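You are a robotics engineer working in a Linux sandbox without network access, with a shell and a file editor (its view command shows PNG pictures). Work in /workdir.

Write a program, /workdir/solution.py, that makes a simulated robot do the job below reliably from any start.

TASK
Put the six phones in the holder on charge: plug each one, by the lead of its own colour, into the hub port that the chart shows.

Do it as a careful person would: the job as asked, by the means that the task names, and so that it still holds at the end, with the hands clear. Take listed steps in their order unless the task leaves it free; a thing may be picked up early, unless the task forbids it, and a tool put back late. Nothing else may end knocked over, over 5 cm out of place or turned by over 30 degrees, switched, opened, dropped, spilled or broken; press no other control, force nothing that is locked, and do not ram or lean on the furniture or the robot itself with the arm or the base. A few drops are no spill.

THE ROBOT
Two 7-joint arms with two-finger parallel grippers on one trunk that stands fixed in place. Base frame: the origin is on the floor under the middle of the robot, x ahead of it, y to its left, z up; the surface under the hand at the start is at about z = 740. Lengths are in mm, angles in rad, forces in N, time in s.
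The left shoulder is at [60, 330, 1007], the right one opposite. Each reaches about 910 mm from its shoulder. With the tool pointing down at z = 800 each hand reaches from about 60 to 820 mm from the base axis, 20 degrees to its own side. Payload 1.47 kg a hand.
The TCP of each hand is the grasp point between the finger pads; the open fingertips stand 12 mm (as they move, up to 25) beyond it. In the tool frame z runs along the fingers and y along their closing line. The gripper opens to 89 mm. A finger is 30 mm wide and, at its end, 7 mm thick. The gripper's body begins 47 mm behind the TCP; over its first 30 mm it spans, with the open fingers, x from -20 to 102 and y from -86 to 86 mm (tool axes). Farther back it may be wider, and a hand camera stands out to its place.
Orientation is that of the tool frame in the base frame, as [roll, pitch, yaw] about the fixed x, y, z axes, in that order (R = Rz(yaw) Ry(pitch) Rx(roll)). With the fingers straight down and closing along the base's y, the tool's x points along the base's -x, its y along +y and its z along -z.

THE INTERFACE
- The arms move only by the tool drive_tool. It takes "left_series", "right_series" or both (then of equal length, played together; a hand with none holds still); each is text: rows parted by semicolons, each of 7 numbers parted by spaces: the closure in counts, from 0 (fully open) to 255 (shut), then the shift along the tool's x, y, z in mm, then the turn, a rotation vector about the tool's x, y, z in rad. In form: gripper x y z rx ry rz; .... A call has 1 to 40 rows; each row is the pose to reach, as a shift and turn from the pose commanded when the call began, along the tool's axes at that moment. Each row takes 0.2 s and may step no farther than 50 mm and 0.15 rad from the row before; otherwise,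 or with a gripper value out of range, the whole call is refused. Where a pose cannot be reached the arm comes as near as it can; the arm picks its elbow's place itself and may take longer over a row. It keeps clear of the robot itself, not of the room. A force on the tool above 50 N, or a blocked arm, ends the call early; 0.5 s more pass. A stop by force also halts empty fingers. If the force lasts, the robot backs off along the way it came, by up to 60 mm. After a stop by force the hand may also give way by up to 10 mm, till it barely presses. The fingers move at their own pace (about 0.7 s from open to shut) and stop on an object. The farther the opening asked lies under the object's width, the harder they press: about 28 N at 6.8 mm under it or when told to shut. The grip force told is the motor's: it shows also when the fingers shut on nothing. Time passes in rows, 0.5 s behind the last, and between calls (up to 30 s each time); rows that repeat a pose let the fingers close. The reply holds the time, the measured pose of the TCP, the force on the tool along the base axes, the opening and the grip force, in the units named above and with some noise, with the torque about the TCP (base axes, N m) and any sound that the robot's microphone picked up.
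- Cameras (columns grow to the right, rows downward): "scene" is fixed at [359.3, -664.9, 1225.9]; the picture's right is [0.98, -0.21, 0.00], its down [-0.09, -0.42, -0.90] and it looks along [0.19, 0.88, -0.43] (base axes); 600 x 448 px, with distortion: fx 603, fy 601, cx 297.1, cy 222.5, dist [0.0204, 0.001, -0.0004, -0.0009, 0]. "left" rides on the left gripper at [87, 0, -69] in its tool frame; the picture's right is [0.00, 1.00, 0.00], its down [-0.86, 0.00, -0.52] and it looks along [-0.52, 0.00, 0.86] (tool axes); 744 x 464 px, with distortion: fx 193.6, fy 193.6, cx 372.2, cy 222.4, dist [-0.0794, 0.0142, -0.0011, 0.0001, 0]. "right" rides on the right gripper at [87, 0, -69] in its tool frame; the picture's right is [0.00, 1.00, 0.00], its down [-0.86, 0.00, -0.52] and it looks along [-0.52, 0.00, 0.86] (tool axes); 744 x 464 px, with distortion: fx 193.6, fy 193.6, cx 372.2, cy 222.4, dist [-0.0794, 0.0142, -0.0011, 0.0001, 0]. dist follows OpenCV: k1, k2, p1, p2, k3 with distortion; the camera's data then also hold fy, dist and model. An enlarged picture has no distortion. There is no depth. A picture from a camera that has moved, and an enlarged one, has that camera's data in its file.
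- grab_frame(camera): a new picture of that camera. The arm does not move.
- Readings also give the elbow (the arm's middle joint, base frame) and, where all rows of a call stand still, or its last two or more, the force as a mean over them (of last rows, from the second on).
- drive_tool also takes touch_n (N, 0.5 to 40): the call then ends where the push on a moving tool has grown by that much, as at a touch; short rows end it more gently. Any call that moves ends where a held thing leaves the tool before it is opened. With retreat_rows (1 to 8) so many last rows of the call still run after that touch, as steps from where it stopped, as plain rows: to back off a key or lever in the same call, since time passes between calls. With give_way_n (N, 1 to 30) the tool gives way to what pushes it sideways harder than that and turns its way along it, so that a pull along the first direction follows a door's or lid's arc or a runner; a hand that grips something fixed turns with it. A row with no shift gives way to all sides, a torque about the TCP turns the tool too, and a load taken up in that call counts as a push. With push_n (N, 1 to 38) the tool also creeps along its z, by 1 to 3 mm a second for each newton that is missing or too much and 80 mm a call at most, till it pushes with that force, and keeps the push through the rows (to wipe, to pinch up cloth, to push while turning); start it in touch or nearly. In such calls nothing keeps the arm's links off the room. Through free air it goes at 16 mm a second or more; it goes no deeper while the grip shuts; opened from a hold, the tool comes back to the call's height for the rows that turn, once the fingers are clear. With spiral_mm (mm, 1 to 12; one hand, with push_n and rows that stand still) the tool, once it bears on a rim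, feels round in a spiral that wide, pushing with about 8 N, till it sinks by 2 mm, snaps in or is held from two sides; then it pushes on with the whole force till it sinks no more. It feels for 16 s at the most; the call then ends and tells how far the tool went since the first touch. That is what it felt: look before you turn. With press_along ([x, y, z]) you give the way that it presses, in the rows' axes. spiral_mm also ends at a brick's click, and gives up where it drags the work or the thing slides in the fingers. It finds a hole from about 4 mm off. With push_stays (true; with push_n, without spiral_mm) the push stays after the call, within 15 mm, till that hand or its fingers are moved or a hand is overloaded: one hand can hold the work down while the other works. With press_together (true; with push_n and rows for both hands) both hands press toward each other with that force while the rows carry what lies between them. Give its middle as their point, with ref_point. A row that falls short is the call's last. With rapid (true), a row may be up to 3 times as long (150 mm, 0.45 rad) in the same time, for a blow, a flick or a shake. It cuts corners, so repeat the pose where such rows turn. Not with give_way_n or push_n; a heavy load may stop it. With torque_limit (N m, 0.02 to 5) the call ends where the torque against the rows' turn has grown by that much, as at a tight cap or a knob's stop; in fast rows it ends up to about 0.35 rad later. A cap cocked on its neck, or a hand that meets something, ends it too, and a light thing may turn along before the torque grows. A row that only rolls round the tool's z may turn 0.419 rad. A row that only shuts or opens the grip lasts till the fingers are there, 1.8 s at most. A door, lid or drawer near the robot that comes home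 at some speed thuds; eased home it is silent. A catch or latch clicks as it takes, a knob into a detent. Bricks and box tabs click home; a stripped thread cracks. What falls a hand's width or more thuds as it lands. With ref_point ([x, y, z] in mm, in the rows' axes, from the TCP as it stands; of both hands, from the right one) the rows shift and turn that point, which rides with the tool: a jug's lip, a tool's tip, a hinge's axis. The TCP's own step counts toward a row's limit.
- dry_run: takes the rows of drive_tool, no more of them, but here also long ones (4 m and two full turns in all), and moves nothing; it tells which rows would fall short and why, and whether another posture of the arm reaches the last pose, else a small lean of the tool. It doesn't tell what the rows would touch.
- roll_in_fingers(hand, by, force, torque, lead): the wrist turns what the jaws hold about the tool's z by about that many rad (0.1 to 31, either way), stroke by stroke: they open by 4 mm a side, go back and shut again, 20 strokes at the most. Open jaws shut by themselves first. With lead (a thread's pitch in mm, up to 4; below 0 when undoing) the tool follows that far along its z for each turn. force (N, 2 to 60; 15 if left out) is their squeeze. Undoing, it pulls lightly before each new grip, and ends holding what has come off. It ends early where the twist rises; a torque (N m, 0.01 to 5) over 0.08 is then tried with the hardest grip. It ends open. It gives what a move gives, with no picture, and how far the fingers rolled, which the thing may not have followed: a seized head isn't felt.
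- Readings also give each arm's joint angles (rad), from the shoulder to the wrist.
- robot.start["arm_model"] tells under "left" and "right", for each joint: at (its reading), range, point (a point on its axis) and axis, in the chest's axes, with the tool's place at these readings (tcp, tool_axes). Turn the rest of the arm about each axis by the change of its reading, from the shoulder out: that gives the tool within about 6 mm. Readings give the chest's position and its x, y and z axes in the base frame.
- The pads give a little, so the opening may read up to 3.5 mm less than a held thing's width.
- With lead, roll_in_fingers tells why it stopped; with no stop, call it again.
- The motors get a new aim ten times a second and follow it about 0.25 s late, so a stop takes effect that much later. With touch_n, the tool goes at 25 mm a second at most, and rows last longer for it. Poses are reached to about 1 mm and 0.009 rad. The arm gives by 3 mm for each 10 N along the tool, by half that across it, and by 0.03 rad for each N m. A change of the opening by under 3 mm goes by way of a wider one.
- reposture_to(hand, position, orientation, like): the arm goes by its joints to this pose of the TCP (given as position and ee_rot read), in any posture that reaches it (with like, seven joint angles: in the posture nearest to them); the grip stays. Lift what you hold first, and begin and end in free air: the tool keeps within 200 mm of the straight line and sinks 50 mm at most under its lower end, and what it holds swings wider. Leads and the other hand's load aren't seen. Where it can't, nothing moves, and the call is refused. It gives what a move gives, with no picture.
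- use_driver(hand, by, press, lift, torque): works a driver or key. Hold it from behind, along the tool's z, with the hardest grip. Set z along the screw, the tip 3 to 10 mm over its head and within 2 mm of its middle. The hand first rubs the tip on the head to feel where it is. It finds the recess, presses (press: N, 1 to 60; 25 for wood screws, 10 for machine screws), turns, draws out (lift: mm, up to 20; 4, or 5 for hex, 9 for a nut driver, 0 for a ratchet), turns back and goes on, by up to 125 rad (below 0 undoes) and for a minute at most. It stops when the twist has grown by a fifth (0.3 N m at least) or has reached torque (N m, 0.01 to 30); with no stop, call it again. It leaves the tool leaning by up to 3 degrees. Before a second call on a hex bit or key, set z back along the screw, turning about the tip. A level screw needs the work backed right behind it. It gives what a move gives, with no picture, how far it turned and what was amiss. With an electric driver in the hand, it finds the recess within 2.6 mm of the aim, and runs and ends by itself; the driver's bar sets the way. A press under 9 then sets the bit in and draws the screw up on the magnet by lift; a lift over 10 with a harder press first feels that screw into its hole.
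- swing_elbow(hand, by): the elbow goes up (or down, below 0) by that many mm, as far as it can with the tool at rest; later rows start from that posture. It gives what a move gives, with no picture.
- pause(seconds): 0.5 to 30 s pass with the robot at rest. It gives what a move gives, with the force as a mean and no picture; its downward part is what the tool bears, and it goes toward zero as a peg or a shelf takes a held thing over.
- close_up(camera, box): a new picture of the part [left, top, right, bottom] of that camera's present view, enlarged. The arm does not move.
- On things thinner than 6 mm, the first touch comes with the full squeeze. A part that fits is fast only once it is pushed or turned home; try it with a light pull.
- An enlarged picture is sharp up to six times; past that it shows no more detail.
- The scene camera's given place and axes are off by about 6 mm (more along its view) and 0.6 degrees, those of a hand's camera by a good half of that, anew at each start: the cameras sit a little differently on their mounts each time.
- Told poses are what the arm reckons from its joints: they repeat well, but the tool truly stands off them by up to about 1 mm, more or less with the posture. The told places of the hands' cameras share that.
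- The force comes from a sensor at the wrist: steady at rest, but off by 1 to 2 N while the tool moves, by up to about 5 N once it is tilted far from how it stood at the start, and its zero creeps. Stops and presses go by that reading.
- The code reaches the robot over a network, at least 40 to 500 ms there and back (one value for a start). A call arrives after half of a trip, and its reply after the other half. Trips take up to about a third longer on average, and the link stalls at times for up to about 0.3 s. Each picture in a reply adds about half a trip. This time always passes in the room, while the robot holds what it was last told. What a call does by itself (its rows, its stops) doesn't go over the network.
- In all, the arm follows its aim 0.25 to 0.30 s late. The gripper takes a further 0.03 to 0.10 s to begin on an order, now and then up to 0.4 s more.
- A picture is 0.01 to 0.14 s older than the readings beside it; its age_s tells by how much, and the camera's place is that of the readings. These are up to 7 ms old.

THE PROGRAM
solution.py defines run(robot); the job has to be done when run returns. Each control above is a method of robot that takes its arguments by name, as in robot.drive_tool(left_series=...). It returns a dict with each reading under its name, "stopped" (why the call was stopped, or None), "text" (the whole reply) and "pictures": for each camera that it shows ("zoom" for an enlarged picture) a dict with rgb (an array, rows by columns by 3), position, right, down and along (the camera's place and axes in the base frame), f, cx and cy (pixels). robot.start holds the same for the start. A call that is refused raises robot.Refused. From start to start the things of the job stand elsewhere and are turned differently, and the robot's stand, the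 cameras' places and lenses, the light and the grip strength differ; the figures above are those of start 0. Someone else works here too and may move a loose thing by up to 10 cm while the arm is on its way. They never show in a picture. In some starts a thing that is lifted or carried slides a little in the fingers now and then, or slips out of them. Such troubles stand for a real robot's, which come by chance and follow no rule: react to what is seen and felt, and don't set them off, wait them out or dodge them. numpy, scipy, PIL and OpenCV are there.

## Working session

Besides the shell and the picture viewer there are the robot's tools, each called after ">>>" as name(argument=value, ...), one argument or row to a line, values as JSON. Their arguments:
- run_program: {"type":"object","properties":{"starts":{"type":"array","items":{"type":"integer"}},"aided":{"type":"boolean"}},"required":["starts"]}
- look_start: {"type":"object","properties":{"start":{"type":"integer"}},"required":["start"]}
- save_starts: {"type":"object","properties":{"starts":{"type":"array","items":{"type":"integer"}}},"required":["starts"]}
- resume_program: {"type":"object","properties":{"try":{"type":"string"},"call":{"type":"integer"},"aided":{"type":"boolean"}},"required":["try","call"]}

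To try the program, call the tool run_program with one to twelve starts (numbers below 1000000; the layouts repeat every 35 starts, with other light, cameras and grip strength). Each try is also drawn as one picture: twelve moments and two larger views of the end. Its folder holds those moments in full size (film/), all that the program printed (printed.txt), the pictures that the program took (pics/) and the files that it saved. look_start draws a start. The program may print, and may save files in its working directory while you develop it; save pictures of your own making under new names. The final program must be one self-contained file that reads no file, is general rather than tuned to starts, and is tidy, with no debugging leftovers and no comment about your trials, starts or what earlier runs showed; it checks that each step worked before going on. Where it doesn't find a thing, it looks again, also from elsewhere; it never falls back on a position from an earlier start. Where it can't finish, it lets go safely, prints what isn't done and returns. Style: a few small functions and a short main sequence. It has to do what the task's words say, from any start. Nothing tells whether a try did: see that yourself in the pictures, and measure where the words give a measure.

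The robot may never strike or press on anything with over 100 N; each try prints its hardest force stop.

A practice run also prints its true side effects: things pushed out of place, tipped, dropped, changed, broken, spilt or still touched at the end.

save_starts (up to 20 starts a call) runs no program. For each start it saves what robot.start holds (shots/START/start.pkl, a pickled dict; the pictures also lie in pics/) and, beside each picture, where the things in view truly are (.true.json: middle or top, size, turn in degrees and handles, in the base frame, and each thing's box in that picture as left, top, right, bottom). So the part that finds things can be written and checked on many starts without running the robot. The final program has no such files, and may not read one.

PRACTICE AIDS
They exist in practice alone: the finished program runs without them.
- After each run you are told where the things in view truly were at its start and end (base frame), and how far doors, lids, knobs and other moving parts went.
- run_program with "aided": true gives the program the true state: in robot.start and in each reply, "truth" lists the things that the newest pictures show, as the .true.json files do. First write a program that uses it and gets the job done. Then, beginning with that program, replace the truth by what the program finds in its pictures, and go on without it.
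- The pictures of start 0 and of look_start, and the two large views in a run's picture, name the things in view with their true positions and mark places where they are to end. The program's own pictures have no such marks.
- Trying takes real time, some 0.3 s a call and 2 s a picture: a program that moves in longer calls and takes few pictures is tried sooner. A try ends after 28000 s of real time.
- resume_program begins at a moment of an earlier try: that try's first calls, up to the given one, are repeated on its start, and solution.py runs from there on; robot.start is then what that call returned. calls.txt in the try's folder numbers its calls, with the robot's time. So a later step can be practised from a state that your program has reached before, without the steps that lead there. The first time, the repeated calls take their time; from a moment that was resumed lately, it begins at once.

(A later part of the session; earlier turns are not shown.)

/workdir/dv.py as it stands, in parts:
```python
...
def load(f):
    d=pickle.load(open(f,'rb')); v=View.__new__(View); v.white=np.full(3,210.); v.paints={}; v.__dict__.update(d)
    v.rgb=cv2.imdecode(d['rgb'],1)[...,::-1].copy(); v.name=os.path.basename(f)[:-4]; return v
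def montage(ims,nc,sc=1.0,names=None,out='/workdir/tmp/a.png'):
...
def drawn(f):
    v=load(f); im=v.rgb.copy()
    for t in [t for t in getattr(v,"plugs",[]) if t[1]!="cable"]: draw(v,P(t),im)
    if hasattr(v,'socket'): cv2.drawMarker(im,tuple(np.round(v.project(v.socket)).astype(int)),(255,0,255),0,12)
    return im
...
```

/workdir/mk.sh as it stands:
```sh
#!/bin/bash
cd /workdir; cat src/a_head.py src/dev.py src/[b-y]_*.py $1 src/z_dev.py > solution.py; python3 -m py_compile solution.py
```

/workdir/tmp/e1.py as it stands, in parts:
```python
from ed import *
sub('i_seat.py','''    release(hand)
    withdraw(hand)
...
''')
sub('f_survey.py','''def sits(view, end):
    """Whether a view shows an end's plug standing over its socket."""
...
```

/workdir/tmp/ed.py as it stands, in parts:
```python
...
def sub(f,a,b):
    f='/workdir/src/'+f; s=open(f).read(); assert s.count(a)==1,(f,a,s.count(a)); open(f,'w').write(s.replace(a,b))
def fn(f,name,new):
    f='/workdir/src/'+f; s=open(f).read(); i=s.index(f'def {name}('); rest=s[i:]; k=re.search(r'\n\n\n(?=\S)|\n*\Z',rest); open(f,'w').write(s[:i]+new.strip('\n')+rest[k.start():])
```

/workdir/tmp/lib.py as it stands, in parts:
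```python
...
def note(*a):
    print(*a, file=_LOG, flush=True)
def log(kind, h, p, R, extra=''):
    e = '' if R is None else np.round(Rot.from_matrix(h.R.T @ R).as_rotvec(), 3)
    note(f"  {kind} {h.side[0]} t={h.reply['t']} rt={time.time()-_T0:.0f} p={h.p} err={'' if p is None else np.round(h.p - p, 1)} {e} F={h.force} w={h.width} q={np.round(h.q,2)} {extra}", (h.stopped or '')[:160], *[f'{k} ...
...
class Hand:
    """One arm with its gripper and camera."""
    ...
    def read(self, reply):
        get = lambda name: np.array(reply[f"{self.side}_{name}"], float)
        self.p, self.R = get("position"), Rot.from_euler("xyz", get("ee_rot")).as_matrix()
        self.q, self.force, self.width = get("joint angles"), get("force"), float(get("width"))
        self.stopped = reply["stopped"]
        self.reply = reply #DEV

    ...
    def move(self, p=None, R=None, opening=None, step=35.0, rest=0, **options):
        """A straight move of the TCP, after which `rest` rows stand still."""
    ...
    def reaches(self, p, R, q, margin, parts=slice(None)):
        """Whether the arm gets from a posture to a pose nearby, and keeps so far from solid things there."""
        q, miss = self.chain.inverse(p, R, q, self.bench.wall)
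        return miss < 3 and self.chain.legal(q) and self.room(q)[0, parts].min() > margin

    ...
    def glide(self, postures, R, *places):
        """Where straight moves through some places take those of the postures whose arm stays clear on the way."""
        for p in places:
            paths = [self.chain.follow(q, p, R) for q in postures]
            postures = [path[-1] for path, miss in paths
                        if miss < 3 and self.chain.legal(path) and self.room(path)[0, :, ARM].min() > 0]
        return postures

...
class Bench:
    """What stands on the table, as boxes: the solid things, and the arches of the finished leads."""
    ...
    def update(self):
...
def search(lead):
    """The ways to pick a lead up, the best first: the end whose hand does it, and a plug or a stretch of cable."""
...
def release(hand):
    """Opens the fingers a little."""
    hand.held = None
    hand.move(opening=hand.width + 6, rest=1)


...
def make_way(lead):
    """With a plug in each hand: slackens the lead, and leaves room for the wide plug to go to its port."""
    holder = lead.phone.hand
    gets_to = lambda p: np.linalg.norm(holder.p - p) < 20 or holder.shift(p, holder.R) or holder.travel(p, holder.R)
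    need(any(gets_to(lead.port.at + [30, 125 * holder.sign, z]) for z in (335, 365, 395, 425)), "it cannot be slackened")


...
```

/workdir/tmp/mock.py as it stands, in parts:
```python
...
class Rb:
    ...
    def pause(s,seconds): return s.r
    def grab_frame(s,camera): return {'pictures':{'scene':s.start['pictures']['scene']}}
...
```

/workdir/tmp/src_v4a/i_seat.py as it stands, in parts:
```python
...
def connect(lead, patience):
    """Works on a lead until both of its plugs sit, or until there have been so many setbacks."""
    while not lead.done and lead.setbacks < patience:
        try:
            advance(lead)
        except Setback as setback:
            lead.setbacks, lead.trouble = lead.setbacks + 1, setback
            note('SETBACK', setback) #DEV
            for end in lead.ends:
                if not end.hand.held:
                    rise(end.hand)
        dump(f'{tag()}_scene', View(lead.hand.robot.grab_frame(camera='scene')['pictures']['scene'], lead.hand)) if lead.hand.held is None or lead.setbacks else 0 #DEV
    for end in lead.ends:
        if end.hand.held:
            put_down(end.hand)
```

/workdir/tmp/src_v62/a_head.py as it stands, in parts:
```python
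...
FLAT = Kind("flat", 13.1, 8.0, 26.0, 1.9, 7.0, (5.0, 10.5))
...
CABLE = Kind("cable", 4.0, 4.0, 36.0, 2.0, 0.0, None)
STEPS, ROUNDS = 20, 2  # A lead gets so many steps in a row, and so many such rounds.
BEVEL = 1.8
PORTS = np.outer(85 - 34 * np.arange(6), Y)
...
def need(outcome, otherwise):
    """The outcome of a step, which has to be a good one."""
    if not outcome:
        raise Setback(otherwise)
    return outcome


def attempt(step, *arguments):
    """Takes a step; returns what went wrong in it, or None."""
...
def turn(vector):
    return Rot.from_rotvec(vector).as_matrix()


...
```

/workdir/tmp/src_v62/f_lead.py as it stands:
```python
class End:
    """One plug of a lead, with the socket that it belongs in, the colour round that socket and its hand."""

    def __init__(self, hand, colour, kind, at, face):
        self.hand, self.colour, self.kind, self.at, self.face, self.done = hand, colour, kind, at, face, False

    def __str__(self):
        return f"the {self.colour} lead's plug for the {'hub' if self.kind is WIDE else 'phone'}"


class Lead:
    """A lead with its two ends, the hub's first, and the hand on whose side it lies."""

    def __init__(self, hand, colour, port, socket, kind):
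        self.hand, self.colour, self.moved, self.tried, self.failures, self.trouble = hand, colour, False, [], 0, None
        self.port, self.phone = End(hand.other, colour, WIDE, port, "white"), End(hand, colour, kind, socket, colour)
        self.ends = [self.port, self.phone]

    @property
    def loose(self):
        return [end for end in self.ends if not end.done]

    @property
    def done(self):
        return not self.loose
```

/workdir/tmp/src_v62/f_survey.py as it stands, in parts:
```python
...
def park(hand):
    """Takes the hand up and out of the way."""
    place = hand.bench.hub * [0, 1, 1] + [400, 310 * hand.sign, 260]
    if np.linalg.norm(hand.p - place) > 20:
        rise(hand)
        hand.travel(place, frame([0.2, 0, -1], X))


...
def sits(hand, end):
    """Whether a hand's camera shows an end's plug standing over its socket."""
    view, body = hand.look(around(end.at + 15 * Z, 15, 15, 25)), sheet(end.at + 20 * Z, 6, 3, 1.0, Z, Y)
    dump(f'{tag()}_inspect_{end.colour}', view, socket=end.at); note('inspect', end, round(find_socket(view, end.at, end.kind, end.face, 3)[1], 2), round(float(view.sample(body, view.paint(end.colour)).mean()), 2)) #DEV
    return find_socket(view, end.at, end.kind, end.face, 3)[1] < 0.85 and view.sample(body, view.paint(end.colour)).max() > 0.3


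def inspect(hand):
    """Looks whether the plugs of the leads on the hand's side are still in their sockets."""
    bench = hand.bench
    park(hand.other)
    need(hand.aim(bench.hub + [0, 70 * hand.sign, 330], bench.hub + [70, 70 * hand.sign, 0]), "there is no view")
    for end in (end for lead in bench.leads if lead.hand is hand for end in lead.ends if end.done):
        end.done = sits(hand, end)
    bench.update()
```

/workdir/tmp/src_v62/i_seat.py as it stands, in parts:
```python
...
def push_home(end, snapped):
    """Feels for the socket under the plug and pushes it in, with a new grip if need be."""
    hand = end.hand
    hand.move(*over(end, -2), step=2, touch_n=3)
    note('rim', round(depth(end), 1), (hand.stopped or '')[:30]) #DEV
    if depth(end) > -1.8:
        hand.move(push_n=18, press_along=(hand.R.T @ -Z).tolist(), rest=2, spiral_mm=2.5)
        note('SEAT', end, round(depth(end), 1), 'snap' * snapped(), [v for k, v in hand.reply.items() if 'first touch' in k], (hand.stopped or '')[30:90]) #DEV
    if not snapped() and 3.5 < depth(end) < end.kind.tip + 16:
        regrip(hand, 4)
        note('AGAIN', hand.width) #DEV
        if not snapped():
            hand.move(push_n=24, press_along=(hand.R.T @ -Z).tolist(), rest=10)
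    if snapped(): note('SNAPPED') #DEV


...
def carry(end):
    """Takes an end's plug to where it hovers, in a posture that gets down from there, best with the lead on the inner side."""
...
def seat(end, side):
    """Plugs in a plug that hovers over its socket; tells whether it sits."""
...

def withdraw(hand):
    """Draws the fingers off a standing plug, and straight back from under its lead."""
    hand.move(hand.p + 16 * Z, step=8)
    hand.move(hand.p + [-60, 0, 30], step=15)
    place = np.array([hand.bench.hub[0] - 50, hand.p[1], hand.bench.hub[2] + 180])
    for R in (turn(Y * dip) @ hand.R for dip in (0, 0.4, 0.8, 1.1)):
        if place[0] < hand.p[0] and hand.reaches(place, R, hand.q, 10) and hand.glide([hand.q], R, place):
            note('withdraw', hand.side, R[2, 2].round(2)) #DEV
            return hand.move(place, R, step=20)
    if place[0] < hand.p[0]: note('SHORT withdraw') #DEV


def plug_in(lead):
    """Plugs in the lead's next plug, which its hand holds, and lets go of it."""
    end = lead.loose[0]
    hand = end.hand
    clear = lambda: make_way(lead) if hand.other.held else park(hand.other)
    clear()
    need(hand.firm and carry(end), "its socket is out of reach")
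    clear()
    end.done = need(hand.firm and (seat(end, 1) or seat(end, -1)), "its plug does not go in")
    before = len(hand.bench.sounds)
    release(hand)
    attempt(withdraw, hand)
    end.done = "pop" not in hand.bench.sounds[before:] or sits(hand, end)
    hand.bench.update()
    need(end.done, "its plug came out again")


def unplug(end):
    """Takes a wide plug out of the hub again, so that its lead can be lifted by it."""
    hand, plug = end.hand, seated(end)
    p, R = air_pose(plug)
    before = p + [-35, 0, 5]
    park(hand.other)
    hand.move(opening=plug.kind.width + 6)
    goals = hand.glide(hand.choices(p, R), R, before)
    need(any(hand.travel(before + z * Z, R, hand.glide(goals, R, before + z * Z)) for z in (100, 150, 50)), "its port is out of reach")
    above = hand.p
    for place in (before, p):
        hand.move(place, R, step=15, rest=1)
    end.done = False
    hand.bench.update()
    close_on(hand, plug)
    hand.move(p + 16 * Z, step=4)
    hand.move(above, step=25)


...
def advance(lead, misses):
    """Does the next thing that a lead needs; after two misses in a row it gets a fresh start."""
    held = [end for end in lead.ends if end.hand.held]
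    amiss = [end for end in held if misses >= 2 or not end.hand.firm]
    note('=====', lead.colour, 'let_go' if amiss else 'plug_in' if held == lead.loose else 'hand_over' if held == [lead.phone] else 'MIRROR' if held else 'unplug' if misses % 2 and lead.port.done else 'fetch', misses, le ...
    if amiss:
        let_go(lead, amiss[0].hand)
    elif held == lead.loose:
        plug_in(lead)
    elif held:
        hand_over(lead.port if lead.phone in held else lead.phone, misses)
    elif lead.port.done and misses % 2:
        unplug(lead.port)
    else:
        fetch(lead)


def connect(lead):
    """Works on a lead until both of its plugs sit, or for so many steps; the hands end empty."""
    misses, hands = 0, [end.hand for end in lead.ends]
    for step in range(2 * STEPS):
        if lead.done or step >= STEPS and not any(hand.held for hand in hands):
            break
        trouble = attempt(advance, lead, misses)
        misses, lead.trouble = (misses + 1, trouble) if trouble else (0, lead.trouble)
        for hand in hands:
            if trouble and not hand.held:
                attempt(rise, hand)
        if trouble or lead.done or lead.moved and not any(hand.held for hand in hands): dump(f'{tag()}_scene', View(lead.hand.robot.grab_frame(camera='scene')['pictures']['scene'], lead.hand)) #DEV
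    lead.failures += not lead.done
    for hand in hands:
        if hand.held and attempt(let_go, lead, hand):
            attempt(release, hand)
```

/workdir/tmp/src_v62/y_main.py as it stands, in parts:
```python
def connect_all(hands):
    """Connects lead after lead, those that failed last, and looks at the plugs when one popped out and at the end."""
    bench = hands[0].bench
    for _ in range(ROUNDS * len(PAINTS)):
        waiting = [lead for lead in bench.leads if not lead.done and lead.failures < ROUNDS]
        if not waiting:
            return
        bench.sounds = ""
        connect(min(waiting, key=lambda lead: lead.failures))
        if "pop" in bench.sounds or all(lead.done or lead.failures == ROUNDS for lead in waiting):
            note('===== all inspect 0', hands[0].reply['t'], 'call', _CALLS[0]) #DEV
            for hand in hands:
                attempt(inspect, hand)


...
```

```bash
cd /workdir && export PYTHONPATH=$PYTHONPATH:/workdir:/workdir/tmp && sed -e 's/q=\[[^]]*\]//; s/rt=[0-9]* //' runs/030_start42/log.txt | cut -c1-250;  python3 - <<'EOF'
from dv import *
z=sorted(glob.glob('runs/030_start42/pics/*_zoom.png'))[-12:]
ims=[cv2.imread(f)[...,::-1] for f in z]
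montage(ims,6,0.52,[f[-12:] for f in z])
EOF
```

```text
['red charging lead', 'red wide plug', 'red small plug', 'blue charging lead', 'blue wide plug', 'blue small plug', 'green charging lead', 'green wide plug', 'green small plug', 'yellow charging lead', 'yellow wide plug', 'yellow small plug', 'white 
held {'name': 'green small plug', 'centre': [705.0, 67.0, 888.0], 'yaw': 90.0, 'tilt': 0, 'foot_top_z': [867.0, 909.0]}
  move l t=330.9 p=[680.8  68.  897.7] err=  F=[ 2.1  1.  -0.5] w=18.8  {} 
released {'name': 'green small plug', 'centre': [705.0, 67.0, 888.0], 'yaw': 90.0, 'tilt': 0, 'foot_top_z': [867.0, 909.0]}
  move l t=332.8 p=[680.6  68.  901.7] err=[-0.2  0.1  0. ]  F=[ 2.2  1.  -0.5] w=18.8  {} 
up0 {'name': 'green small plug', 'centre': [705.0, 67.0, 888.0], 'yaw': 90.0, 'tilt': 0, 'foot_top_z': [867.0, 909.0]}
  move l t=334.5 p=[680.6  68.1 905.8] err=[-0.2  0.2  0.1]  F=[ 2.2  1.  -0.5] w=18.8  {} 
up1 {'name': 'green small plug', 'centre': [705.0, 67.0, 888.0], 'yaw': 90.0, 'tilt': 0, 'foot_top_z': [867.0, 909.0]}
  move l t=336.3 p=[681.4  67.7 909.7] err=[ 0.6 -0.2  0. ]  F=[ 2.3  1.1 -0.9] w=18.8  {} 
up2 {'name': 'green small plug', 'centre': [705.0, 67.0, 888.0], 'yaw': 90.0, 'tilt': 0, 'foot_top_z': [867.0, 909.0]}
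  move l t=338.1 p=[680.5  68.3 913.2] err=[-0.3  0.4 -0.5]  F=[ 2.2  1.2 -2.4] w=18.8  {} 
up3 {'name': 'green small plug', 'centre': [704.0, 66.0, 890.0], 'yaw': 89.0, 'tilt': 1, 'foot_top_z': [869.0, 911.0]}
  move l t=340.2 p=[620.6  68.1 944.1] err=[ 0.1 -0.2  0.9]  F=[ 2.3  0.9 -0.5] w=18.8  {} 
back {'name': 'green small plug', 'centre': [699.0, 69.0, 891.0], 'yaw': 88.0, 'tilt': 12, 'foot_top_z': [869.0, 913.0]}
  move l t=342.2 p=[620.4  67.5 897.6] err=[-0.4 -0.4 -0.1]  F=[ 2.1  0.8 -0.4] w=18.8  {} 
  move l t=344.2 p=[681.  68. 899.] err=[ 0.2  0.1 -0.7]  F=[ 2.2  0.8 -0.5] w=18.8  {} 
again {'name': 'green small plug', 'centre': [706.0, 69.0, 891.0], 'yaw': 87.0, 'tilt': 6, 'foot_top_z': [870.0, 912.0]}
  move l t=345.9 p=[680.8  67.9 899.2] err=  F=[ 2.1  1.1 -0.4] w=13.2  {} 
grip {'name': 'green small plug', 'centre': [706.0, 67.0, 891.0], 'yaw': 88.0, 'tilt': 1, 'foot_top_z': [870.0, 912.0]}
  move l t=348.3 p=[681.1  68.2 895.9] err=  F=[-1.1  2.2  9.6] w=13.2  {'push_n': 10, 'press_along': [-0.9805020000811144, -0.0044392844287991255, 0.19645895395907603]} 
pushed {'name': 'green small plug', 'centre': [706.0, 67.0, 888.0], 'yaw': 88.0, 'tilt': 1, 'foot_top_z': [867.0, 909.0]}
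  move l t=350.4 p=[681.2  68.3 895.9] err=  F=[ 2.2  1.  -0.4] w=18.8  {} 
released {'name': 'green small plug', 'centre': [705.0, 67.0, 888.0], 'yaw': 88.0, 'tilt': 0, 'foot_top_z': [867.0, 909.0]}
  move l t=352.6 p=[621.   67.5 895.3] err=[-0.2 -0.8 -6.6]  F=[ 2.1  1.  -0.6] w=18.8  {} 
straight back {'name': 'green small plug', 'centre': [705.0, 67.0, 888.0], 'yaw': 88.0, 'tilt': 0, 'foot_top_z': [867.0, 909.0]}
END cpu 1 real 547
```

View /workdir/tmp/a.png

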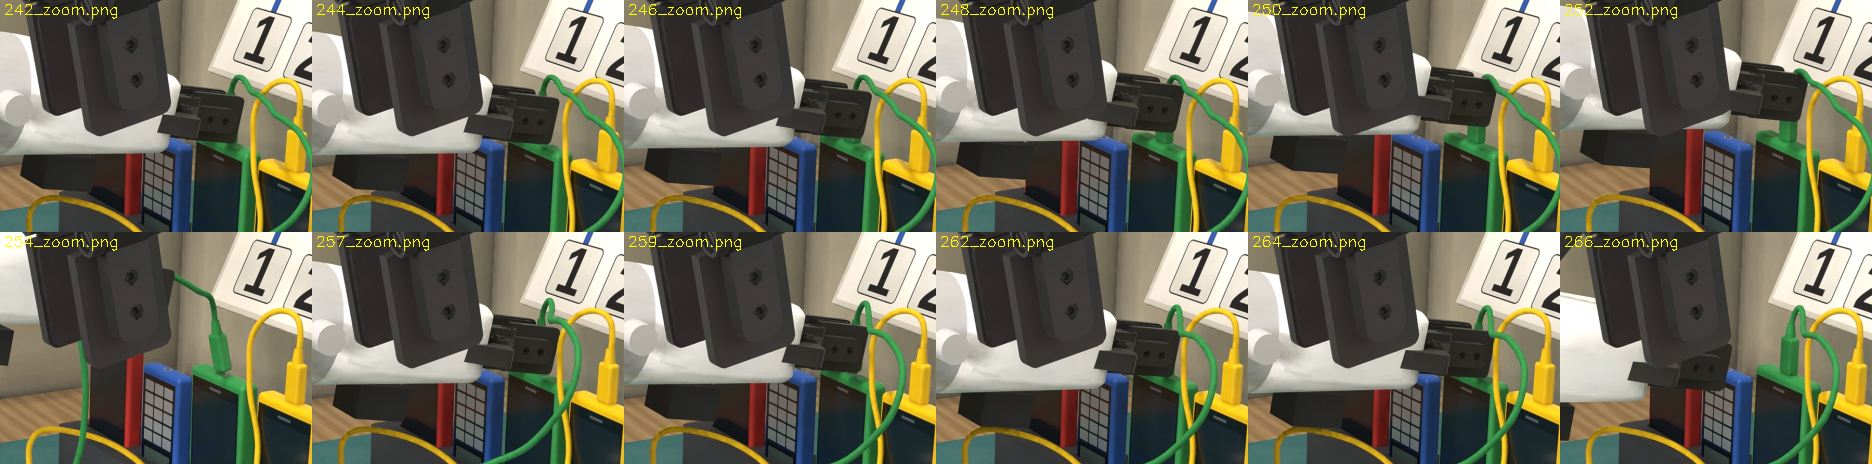

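```bash
cd /workdir && export PYTHONPATH=$PYTHONPATH:/workdir:/workdir/tmp && python3 - <<'EOF'
import re,glob,numpy as np
for f in sorted(glob.glob('runs/02[138]_*/log.txt')):
    L=open(f).read().split('\n'); sec=''; again=False
    for i,l in enumerate(L):
        if l.startswith('====='): sec=l; again=False
        if l.startswith('AGAIN'): again=True
        if l.startswith('SNAPPED'):
            m=[x for x in L[i+1:i+9] if x.startswith('  move')][:4]
            if len(m)<3: continue
            F=np.array([re.search(r'F=\[(.*?)\]',x)[1].split() for x in m],float)
            P=np.array([re.search(r'p=\[(.*?)\]',x)[1].split() for x in m],float)
            E=[re.search(r'err=(\[.*?\])?',x)[1] for x in m]
            d=F[1:3]-F[0]
            if np.abs(d).max()>1.5 or again: print(f[5:16],sec[6:26],'phone' if P[0,2]>850 else 'hub  ',np.round(d,1).tolist(),'AGAIN' if again else '',E[1] if again else '')
EOF
grep -h -A4 "^AGAIN" runs/02[138]_*/log.txt | sed -e 's/q=\[[^]]*\]//; s/rt=[0-9]* //; s/.press_along.: \[[^]]*\]//' | cut -c1-200 | head -40
```

```text
021_start48 blue plug_in 0 766.8 hub   [[0.2, 0.0, -0.2], [0.0, -0.1, -0.1]] AGAIN [ -0.1  -0.7 -15.5]
021_start48 red plug_in 0 1089.9 hub   [[-0.5, -0.1, -3.3], [0.2, -0.5, -1.2]]  
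021_start61 red plug_in 0 647.7  hub   [[-0.5, -0.6, -0.7], [0.2, -1.6, -1.1]]  
021_start62 yellow plug_in 0 154 phone [[-0.2, 0.2, -2.2], [0.1, 0.4, -0.5]]  
023_start52 green plug_in 0 295. phone [[0.0, 0.3, -1.9], [0.2, 0.6, -0.5]]  
023_start60 purple plug_in 0 845 phone [[0.1, 0.7, -2.6], [0.2, 0.7, -2.7]]  
028_start35 white plug_in 0 653. phone [[1.0, 0.3, 1.9], [0.1, -0.1, -0.3]] AGAIN [ -2.6   0.6 -19.1]
028_start38 red plug_in 0 808.8  hub   [[-0.1, -0.3, -2.8], [0.3, -0.5, -2.1]]  
028_start40 purple plug_in 0 757 phone [[0.4, 0.7, -2.6], [0.5, 0.7, -2.7]]  
028_start42 green plug_in 0 298. phone [[-0.3, -0.3, -2.3], [0.1, -0.1, -0.3]]  
028_start43 green plug_in 0 351. phone [[0.0, -0.3, -2.9], [0.1, -0.4, -1.0]]  
AGAIN 16.3
  move r t=798.8 p=[472.7 166.4 794.6] err=  F=[-11.   -9.1  23.8] w=16.0  {'push_n': 24, }  heard: snap
SNAPPED
TRUE [492.0, 166.0, 788.0] yaw 89.0 tilt 6 z [765.0, 811.0] err [-494.  -164.3 -770.3]
  move r t=801.7 p=[472.6 166.3 794.7] err=  F=[-0.5  1.  -1.1] w=22.1  {} 
--
AGAIN 9.9
  move r t=692.4 p=[688.5  19.1 883.6] err=  F=[-5.  -4.8 23.5] w=9.9  {'push_n': 24, }  heard: snap
SNAPPED

  move r t=695.0 p=[688.3  18.8 883.6] err=  F=[-0.6 -0.4  1. ] w=16.0  {} 
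```

```bash
cd /workdir && export PYTHONPATH=$PYTHONPATH:/workdir:/workdir/tmp && python3 - <<'EOF'
from dv import *
fs=[]
for d,c in (('028_start40','purple'),('023_start60','purple'),('023_start59','red'),('023_start52','green')):
    a=sorted(glob.glob(f'runs/{d}/*_seated_{c}.pkl'))[-1]; b=sorted(glob.glob(f'runs/{d}/*_inspect_{c}.pkl'))[-1]
    n=int(os.path.basename(a)[:3]); s=[f for f in sorted(glob.glob(f'runs/{d}/*_scene.pkl')) if int(os.path.basename(f)[:3])>n][0]
    fs+=[(a,b,s)]
ims=[];names=[]
for k in range(3):
    for t in fs:
        im=drawn(t[k]); 
        if k==2: im=cv2.resize(im[120:330,200:537],(744,464))
        ims.append(im); names.append(t[k][5:])
montage(ims,4,0.62,names)
EOF
```

```text
(no output)
```

View /workdir/tmp/a.png

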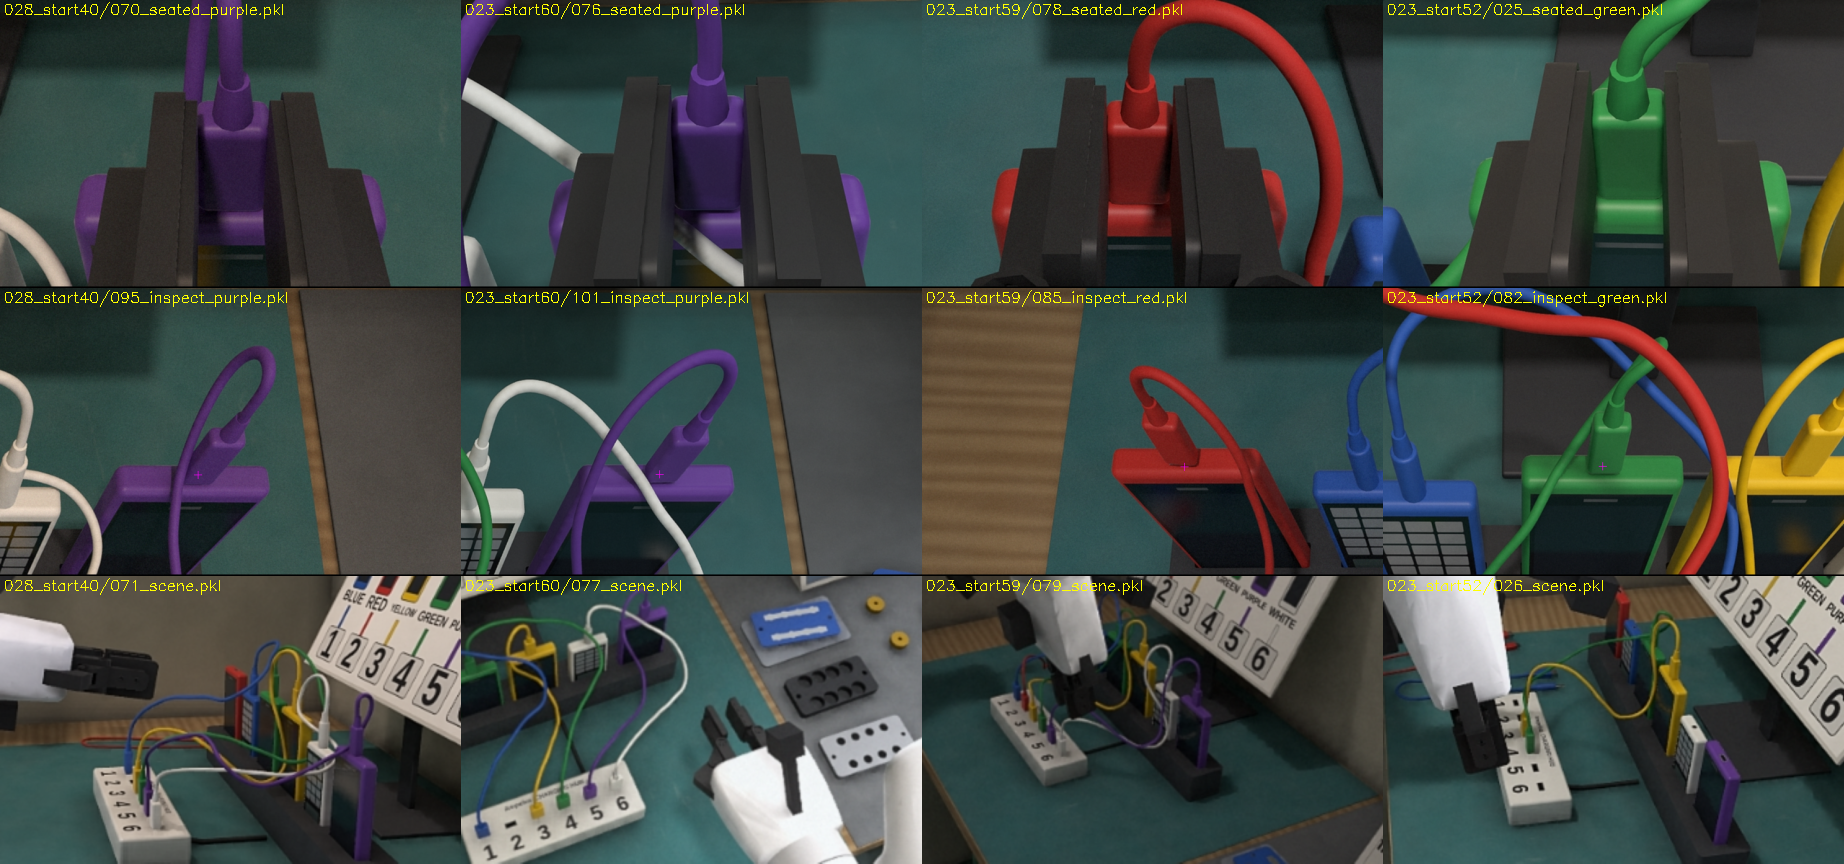

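```bash
cd /workdir && export PYTHONPATH=$PYTHONPATH:/workdir:/workdir/tmp
python3 - <<'EOF'
from ed import *
fn('i_seat.py','withdraw','''def withdraw(hand):
    """Draws the fingers level off a standing plug, so as not to lift its lead, and then back beyond that lead's reach."""
    for shift in ([-40, 0, 4], [-25, 0, 35]):
        hand.move(hand.p + shift, step=12)
    place = np.array([min(hand.bench.hub[0] - 50, hand.p[0] - 60), hand.p[1], min(hand.bench.hub[2] + 180, hand.p[2] + 80)])
    for R in (turn(Y * dip) @ hand.R for dip in (0, 0.4, 0.8, 1.1)):
        if hand.reaches(place, R, hand.q, 10) and hand.glide([hand.q], R, place):
            note('withdraw', hand.side, R[2, 2].round(2)) #DEV
            return hand.move(place, R, step=20)
    note('SHORT withdraw') #DEV


def confirm(end):
    """Looks whether a seated plug still sits, if a pop has been heard since it last did."""
    bench = end.hand.bench
    if end.done and end.pops < bench.sounds.count("pop") and not end.hand.held:
        end.done, end.pops = sits(end.hand, end), bench.sounds.count("pop")
        bench.update()
        need(end.done, "its plug came out again")
''')
fn('i_seat.py','plug_in','''def plug_in(lead):
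    """Plugs in the lead's next plug, which its hand holds, and lets go of it."""
    end = lead.loose[0]
    hand = end.hand
    clear = lambda: make_way(lead) if hand.other.held else park(hand.other)
    clear()
    need(hand.firm and carry(end), "its socket is out of reach")
    clear()
    confirm(lead.port)
    end.done = need(hand.firm and (seat(end, 1) or seat(end, -1)), "its plug does not go in")
    end.pops = hand.bench.sounds.count("pop")
    release(hand)
    attempt(withdraw, hand)
    hand.bench.update()
    confirm(end)
''')
sub('i_seat.py','''    """Takes a wide plug out of the hub again, so that its lead can be lifted by it."""''','''    """Takes a plug out of its socket again, so that its lead can be lifted by it."""''')
sub('i_seat.py','"its port is out of reach"','"its plug is out of reach"')
sub('i_seat.py','''            hand.move(push_n=24, press_along=(hand.R.T @ -Z).tolist(), rest=10)
''','''            hand.move(hand.p - 18 * Z, step=1.5, touch_n=22)
''')
sub('i_seat.py','''    held = [end for end in lead.ends if end.hand.held]
    amiss''','''    for end in lead.ends:
        confirm(end)
    held, done = [end for end in lead.ends if end.hand.held], [end for end in lead.ends if end.done]
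    amiss''')
sub('i_seat.py',"'unplug' if misses % 2 and lead.port.done","'unplug' if misses % 2 and done")
sub('i_seat.py','''    elif lead.port.done and misses % 2:
        unplug(lead.port)
''','''    elif done and misses % 2:
        unplug(done[0])
''')
sub('i_seat.py','''        if lead.done or step >= STEPS and not any(hand.held for hand in hands):
''','''        if lead.done or (step >= STEPS or misses >= MISSES) and not any(hand.held for hand in hands):
''')
sub('a_head.py','STEPS, ROUNDS = 20, 2  # A lead gets so many steps in a row, and so many such rounds.','STEPS, MISSES, ROUNDS = 20, 8, 2  # A lead gets so many steps or misses in a row, and so many such rounds.')
sub('f_lead.py','''        self.hand, self.colour, self.kind, self.at, self.face, self.done = hand, colour, kind, at, face, False
''','''        self.hand, self.colour, self.kind, self.at, self.face = hand, colour, kind, at, face
        self.done, self.pops = False, 0  # Whether it sits, and how many pops had been heard when it last did.
''')
sub('f_survey.py','''        end.done = sits(hand, end)
''','''        end.done, end.pops = sits(hand, end), bench.sounds.count("pop")
''')
sub('y_main.py','''        bench.sounds = ""
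''','''        before = len(bench.sounds)
''')
sub('y_main.py','"pop" in bench.sounds or','"pop" in bench.sounds[before:] or')
EOF
cat > tmp/probe.py <<'EOF'
def run(robot):
    b = Bench()
    st = dict(robot.start)
    st['pictures'] = {s: robot.grab_frame(camera=s)['pictures'][s] for s in ('left', 'right')}
    st.update({k: v for k, v in robot.pause(seconds=0.5).items() if k != 'pictures'})
    class W:
        Refused = robot.Refused; start = st
        def __getattr__(s, n): return getattr(robot, n)
    L, Rr = hands = [Hand(W(), side, b) for side in ("left", "right")]
    L.other, Rr.other = Rr, L
    b.hub = np.array([544, 30, 775.]); b.update()
    note(attempt(survey, hands))
    y = Lead(Rr, 'yellow', b.hub + PORTS[2], np.array([704.5, -7, 875.]), FLAT); y.phone.done = True; y.moved = True
    b.leads.append(y); b.update()
    def shots(what):
        r = robot.close_up(camera='scene', box=[230, 80, 480, 290])
        for t in r.get('truth') or []:
            if 'yellow' in t['name'] and 'lead' not in t['name']: note(what, {k: v for k, v in t.items() if k not in ('box', 'size')})
    global close_on
    c0 = close_on
    def close_on(hand, plug):
        shots('before'); c0(hand, plug); shots('closed')
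        if hand is Rr:
            p0 = hand.p.copy()
            for i in range(1, 7): hand.move(p0 + 2 * i * Z, rest=2); shots(f'up{i}')
    note(attempt(unplug, y.phone)); shots('out')
    close_on = c0
    connect(y)
EOF
./mk.sh tmp/probe.py; grep -n "^14[2-6] " runs/028_start39/calls.txt
```

```text
142:142 210.9 s reposture_to
143:143 212.2 s reposture_to
144:144 212.3 s close_up
145:145 212.5 s close_up
146:146 213.6 s drive_tool
```

>>> resume_program(
  try="028_start39",
  call=145,
  aided=true,
)

```text
start 39: the program ran to its end; ended at 799 s after 417 calls; force stops 0; side effects: ch yellow tipped; picture: runs/031_start39/film.png
truly, at the start (base frame, mm): red charging lead middle [427.0, 329.0, 742.0]; red wide plug middle [547.0, 333.0, 744.0], turned -97.0 degrees; red small plug middle [543.0, 297.0, 744.0], turned -97.0 degrees; blue charging lead middle [511.0, 265.0, 742.0]; blue wide plug middle [631.0, 283.0, 744.0], turned -94.0 degrees; blue small plug middle [632.0, 247.0, 745.0], turned -94.0 degrees; green charging lead middle [512.0, 188.0, 742.0]; green wide plug middle [630.0, 165.0, 744.0], turned -109.0 degrees; green small plug middle [618.0, 131.0, 744.0], turned -109.0 degrees; yellow charging lead middle [533.0, -37.0, 758.0]; yellow wide plug middle [619.0, -49.0, 744.0], turned -83.0 degrees; yellow small plug middle [623.0, -85.0, 744.0], turned -83.0 degrees; white charging lead middle [530.0, -142.0, 742.0]; white wide plug middle [649.0, -123.0, 744.0], turned -89.0 degrees; white small plug middle [652.0, -159.0, 745.0], turned -89.0 degrees; purple charging lead middle [480.0, -279.0, 742.0]
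truly, at the end (base frame, mm): red charging lead middle [427.0, 329.0, 742.0]; red wide plug middle [547.0, 333.0, 744.0], turned -97.0 degrees; red small plug middle [543.0, 297.0, 744.0], turned -97.0 degrees; blue charging lead middle [511.0, 265.0, 742.0]; blue wide plug middle [631.0, 283.0, 744.0], turned -94.0 degrees; blue small plug middle [632.0, 247.0, 745.0], turned -94.0 degrees; green charging lead middle [513.0, 179.0, 742.0]; green wide plug middle [635.0, 164.0, 744.0], turned -107.0 degrees; green small plug middle [618.0, 130.0, 744.0], turned -106.0 degrees; yellow charging lead middle [456.0, -64.0, 781.0]; yellow wide plug middle [544.0, 47.0, 788.0], turned -90.0 degrees; yellow small plug middle [443.0, -254.0, 749.0], turned -154.0 degrees; white charging lead middle [533.0, -126.0, 742.0]; white wide plug middle [652.0, -124.0, 744.0], turned -94.0 degrees; white small plug middle [652.0, -159.0, 745.0], turned -94.0 degrees; purple charging lead middle [484.0, -277.0, 742.0]
```

```bash
cd /workdir && export PYTHONPATH=$PYTHONPATH:/workdir:/workdir/tmp && sed -e 's/q=\[[^]]*\]//; s/rt=[0-9]* //' runs/031_start39/log.txt | grep -v NOTRAVEL | sed -n '/^its phone/,$p' | cut -c1-170 | head -60; python3 sm.py 031 -v | cut -c1-250;  python3 - <<'EOF'
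from dv import *
z=sorted(glob.glob('runs/031_start39/pics/*_zoom.png'))
z=[f for f in z if 'fy' in open(f[:-3]+'json').read() or 1]
import json
z=[f for f in z if abs(json.load(open(f[:-3]+'json')).get('position',[0,0,0])[1])>500][:9]
ims=[cv2.imread(f)[...,::-1] for f in z]
montage(ims,5,0.62,[f[-12:] for f in z])
EOF
```

```text
its phone is not to be seen
  move r t=300.6 p=[606.4  31.7 973.1] err=  F=[ 0.3 -0.2  0.4] w=18.9  {} 
  repo r t=302.1 p=[ 659.9   -6.9 1004.4] err=[-0.1  0.1 -0.1] [ 0. -0.  0.] F=[-0.2  0.  -0.3] w=18.9  [ 0.02 -0.   -0.02 -0.    0.   -0.01  0.  ] 
  move r t=304.4 p=[659.9  -6.8 904.3] err=[-0.1  0.2 -0.2] [ 0.  0. -0.] F=[0.3 0.  0.2] w=18.9  {} 
  move r t=305.8 p=[695.3  -8.  899.8] err=[ 0.3 -1.   0.3] [-0.  0.  0.] F=[ 0.6 -0.4  0.2] w=18.9  {} 
before {'name': 'yellow wide plug', 'centre': [649.0, 22.0, 749.0], 'yaw': -10.0, 'tilt': 70, 'foot_top_z': [737.0, 761.0]}
before {'name': 'yellow small plug', 'centre': [705.0, -7.0, 888.0], 'yaw': 90.0, 'tilt': 1, 'foot_top_z': [867.0, 909.0]}
  move r t=307.2 p=[695.4  -6.9 900.2] err=  F=[0.3 1.  2.5] w=12.7  {} 
width 12.7
closed {'name': 'yellow wide plug', 'centre': [649.0, 22.0, 749.0], 'yaw': -10.0, 'tilt': 71, 'foot_top_z': [737.0, 760.0]}
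closed {'name': 'yellow small plug', 'centre': [705.0, -9.0, 889.0], 'yaw': 90.0, 'tilt': 1, 'foot_top_z': [868.0, 909.0]}
  move r t=308.8 p=[695.2  -7.1 900.3] err=[-0.2 -0.2 -1.9]  F=[ 0.4  0.2 -1.2] w=12.7  {} 
up1 {'name': 'yellow wide plug', 'centre': [649.0, 22.0, 749.0], 'yaw': -10.0, 'tilt': 71, 'foot_top_z': [737.0, 760.0]}
up1 {'name': 'yellow small plug', 'centre': [705.0, -9.0, 889.0], 'yaw': 90.0, 'tilt': 0, 'foot_top_z': [868.0, 910.0]}
  move r t=310.2 p=[695.4  -7.2 905.3] err=[ 0.  -0.3  1.1]  F=[ 0.3  0.  -1.5] w=12.7  {} 
up2 {'name': 'yellow wide plug', 'centre': [649.0, 22.0, 749.0], 'yaw': -10.0, 'tilt': 72, 'foot_top_z': [737.0, 760.0]}
up2 {'name': 'yellow small plug', 'centre': [705.0, -9.0, 894.0], 'yaw': 90.0, 'tilt': 0, 'foot_top_z': [873.0, 914.0]}
  move r t=311.6 p=[695.4  -7.1 905.8] err=[ 0.  -0.2 -0.4]  F=[ 0.2  0.  -1.7] w=12.7  {} 
up3 {'name': 'yellow wide plug', 'centre': [649.0, 22.0, 749.0], 'yaw': -10.0, 'tilt': 72, 'foot_top_z': [737.0, 760.0]}
up3 {'name': 'yellow small plug', 'centre': [705.0, -9.0, 894.0], 'yaw': 90.0, 'tilt': 0, 'foot_top_z': [873.0, 915.0]}
  move r t=313.0 p=[695.2  -6.4 908.3] err=[-0.2  0.5  0.1]  F=[ 0.1 -0.2 -1.7] w=12.7  {} 
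up4 {'name': 'yellow wide plug', 'centre': [649.0, 22.0, 749.0], 'yaw': -10.0, 'tilt': 72, 'foot_top_z': [737.0, 760.0]}
up4 {'name': 'yellow small plug', 'centre': [705.0, -8.0, 897.0], 'yaw': 90.0, 'tilt': 0, 'foot_top_z': [876.0, 917.0]}
  move r t=314.4 p=[694.7  -7.3 910.5] err=[-0.7 -0.4  0.3]  F=[ 0.4  0.  -1.6] w=12.7  {} 
up5 {'name': 'yellow wide plug', 'centre': [649.0, 22.0, 749.0], 'yaw': -10.0, 'tilt': 72, 'foot_top_z': [737.0, 760.0]}
up5 {'name': 'yellow small plug', 'centre': [704.0, -9.0, 899.0], 'yaw': 90.0, 'tilt': 0, 'foot_top_z': [878.0, 920.0]}
  move r t=315.8 p=[696.4  -6.6 912.1] err=[ 1.   0.3 -0.1]  F=[ 0.5 -0.1 -1.1] w=12.7  {} 
up6 {'name': 'yellow wide plug', 'centre': [649.0, 22.0, 749.0], 'yaw': -10.0, 'tilt': 72, 'foot_top_z': [737.0, 760.0]}
up6 {'name': 'yellow small plug', 'centre': [706.0, -8.0, 900.0], 'yaw': 90.0, 'tilt': 0, 'foot_top_z': [880.0, 921.0]}
  move r t=316.8 p=[694.7  -6.9 915.7] err=[-0.3  0.1  0.2]  F=[ 0.2  0.  -1. ] w=12.7  {} 
  move r t=318.4 p=[ 660.    -7.2 1004.2] err=[ 0.1 -0.3 -0.2]  F=[ 0.4  0.2 -1.5] w=12.7  {} 
None
out {'name': 'yellow wide plug', 'centre': [650.0, 13.0, 758.0], 'yaw': -34.0, 'tilt': 45, 'foot_top_z': [737.0, 778.0]}
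out {'name': 'yellow small plug', 'centre': [670.0, -8.0, 993.0], 'yaw': 90.0, 'tilt': 0, 'foot_top_z': [972.0, 1014.0]}
===== yellow hand_over 0 318.4 call 82
  move l t=319.6 p=[ 400.3  338.9 1034.1] err=  F=[ 0.3  0.1 -0.3] w=50.8  {} 
  repo r t=322.0 p=[ 664.6  -39.4 1034.9] err=[-0.4 -0.1  0.2] [-0.  0. -0.] F=[ 0.6  0.  -0.8] w=12.7  [-0.01 -0.    0.02  0.   -0.01  0.   -0.  ] 
HEARD pop, thud
  repo r t=324.0 p=[ 657.2  -62.5 1055.1] err=[0.7 0.2 0.8] [0. 0. 0.] F=[0.4 0.  0.2] w=12.7  [ 0.03 -0.   -0.03  0.01  0.01 -0.01  0.  ]  heard: pop, thud
  repo r t=326.2 p=[ 637.6  -71.3 1067.9] err=[-0.4 -0.  -0.1] [-0.  0. -0.] F=[-0.1  0.1  0.3] w=12.7  [ 0.09 -0.   -0.1   0.    0.02 -0.02 -0.01] 
  repo r t=328.3 p=[ 610.9  -62.6 1081.3] err=[-0.4 -0.   0. ] [ 0. -0.  0.] F=[ 0.2 -0.1  0. ] w=12.7  [ 0.12 -0.   -0.13  0.    0.01 -0.01 -0.  ] 
share 0.4
  move r t=331.6 p=[ 611.2  -62.1 1260.9] err=[-0.1  0.5 -0.4] [-0.  0.  0.] F=[ 0.2  0.3 -0.1] w=12.7  {} 
  move r t=334.9 p=[ 537.7 -146.4 1260.8] err=[-0.2 -0.6 -0.5] [-0.  0.  0.] F=[ 0.5 -0.1  0.1] w=12.7  {} 
  repo l t=336.9 p=[ 402.6  279.1 1008.1] err=[-0.4 -0.2 -0.2] [-0. -0. -0.] F=[-0.3  1.3  0.5] w=50.8  [-0.01 -0.    0.01 -0.    0.01 -0.   -0.01] 
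  repo l t=338.2 p=[404.2 215.  985.4] err=[ 0.2 -0.9  0. ] [-0.  0.  0.] F=[0.  1.3 1.2] w=50.8  [ 0.   -0.01 -0.    0.01  0.   -0.01 -0.  ] 
  repo l t=340.2 p=[404.5  94.8 947.3] err=[ 0.4 -0.2 -0.4] [-0.    0.01 -0.  ] F=[0.2 1.2 0.7] w=50.8  [ 0.01 -0.   -0.01  0.   -0.01  0.    0.01] 
  repo l t=342.1 p=[398.4 -28.2 904.8] err=[ 0.1 -0.6  0.1] [-0.01  0.   -0.  ] F=[0.6 0.7 0.6] w=50.8  [ 0.23 -0.   -0.23  0.   -0.   -0.01  0.01] 
hang 343.8 0.00053
  move l t=345.5 p=[ 378.  -105.2  905. ] err=[-0.5 -0.1  0.3] [ 0.   -0.01 -0.  ] F=[0.4 0.4 0.4] w=50.8  {} 
pair (array([ 26.1, -11.4,  11.9]), array([-0.49, -0.14,  0.04]), 0.85, 'TRUE [523.0, -145.0, 857.0] yaw 102.0 tilt 9 z [833.0, 880.0] err [-0.6 -0.5 -0. ]')
  repo l t=347.9 p=[ 476.6 -156.3  873. ] err=[ 0.5  0.2 -0.7] [-0.  0.  0.] F=[0.3 1.4 1. ] w=50.8  [-0.   -0.    0.01  0.   -0.    0.   -0.  ] 
near 0.25 [-0.47 -0.17  0.04] 0.77 TRUE [523.0, -145.0, 857.0] yaw 102.0 tilt 9 z [833.0, 880.0] err [ 1.  -0.9 -1.3]
  move l t=349.6 p=[ 516.  -147.7  867.7] err=[-0.4 -0.   1. ] [-0. -0.  0.] F=[0.3 0.8 0.5] w=50.8  {} 
  move l t=351.1 p=[ 515.9 -147.7  867.7] err=  F=[0.3 1.  0.5] w=15.9  {} 
width 15.9
===== yellow plug_in 0 351.1 call 102
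  repo r t=352.3 p=[ 574.3  -77.8 1110.6] err=[-0.  -0.1 -0.7] [-0.  0.  0.] F=[ 0.6  0.3 -0.3] w=12.7  [ 0.03 -0.   -0.03 -0.    0.    0.    0.  ] 
  repo l t=354.5 p=[510.1   9.5 889.9] err=[-0.   0.4 -0. ] [0.01 0.   0.  ] F=[0.1 1.1 0.7] w=15.9  [-0.01  0.01  0.02 -0.    0.    0.01 -0.01] 
  repo l t=355.5 p=[504.6  47.8 894.8] err=[0.4 0.5 0.1] [ 0.  0. -0.] F=[0.  0.9 0.6] w=15.9  [-0.01  0.    0.01 -0.    0.    0.01  0.  ] 
## 39: snaps 2 refusals 1 END cpu 45 real 1256
    survey:its phone is not to be seen
    yellow hand_over@82 hang1/1 near 0.25 [-0.47 -0.17 0.04] 0.77 w=15.9 | NOTRAVEL; pop, thud
    yellow plug_in@102 held 0.83 moved [-0.2 -0.4 -0.1] sock [-1.4 -1.4 0. ] 0.91 poke 3.0 rim 0.4 hub 9.4 snap
    yellow plug_in@119 held 0.8 moved [ 0.4 -1.8 0.2] sock [-1.6 0. 0. ] 1.0 poke 9.5 | the face round its socket is not to be felt
    yellow plug_in@132 held 0.8 moved [-0.2 0.2 -0.1] sock [-1.6 2. 0. ] 1.0 poke 10.3 | the face round its socket is not to be felt
    yellow let_go@140 
    yellow fetch@148 srch1 flat [ 464. -268.5 743.8] yaw=-30 dip=-2 roll=4 s=0.30 | it does not lie where it seemed to
    yellow unplug@160 w=15.9 | pop
    yellow MIRROR@171 hang3/2 near 0.25 [-0.05 -0.48 0.34] 0.51 w=12.7
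    yellow let_go@203 | NOROUTE
    yellow hand_over@217 hang2/1 near 0.25 [ 0.48 -0.45 0.03] 0.72 w=16.7
    yellow let_go@242 
    yellow hand_over@244 hang2/1 near 0.25 [ 0.49 -0.43 0.05] 0.67 w=15.9
    yellow plug_in@269 | NOTRAVELx4; it cannot be slackened
    yellow plug_in@270 | NOTRAVELx4; it cannot be slackened
    yellow let_go@271 
    yellow hand_over@273 hang1/1 near 0.25 [ 0.48 -0.45 0.05] 0.82 w=16.7
    yellow let_go@296 
    yellow hand_over@298 hang2/1 near 0.25 [ 0.5 -0.45 0.04] 0.82 w=15.9
    yellow plug_in@323 | NOTRAVELx4; it cannot be slackened
    yellow plug_in@324 | NOTRAVELx4; it cannot be slackened
    yellow let_go@325 
    yellow hand_over@327 hang4/2 near 0.25 [ 0.01 -0.41 0.2 ] 0.46 w=15.9
    yellow plug_in@363 held 0.81 moved [ 5.2 -0.4 2.6] sock [ 0.2 -0.6 0. ] 0.66 sock [-0.4 0.6 0. ] 0.92 poke 0.7 rim 0.7 hub 9.2 snap | NOTRAVEL; HIDDEN
    yellow plug_in@386 held 0.82 moved [ 0.8 -1.2 0.4] sock [-5.6 1.4 0. ] 0.93 poke 10.2 | the face round its socket is not to be felt
    yellow plug_in@400 held 0.82 moved [ 0.4 -0.6 0.2] sock [-3.4 3.6 0. ] 1.0 poke 10.1 | the face round its socket is not to be felt
    yellow let_go@408 
```

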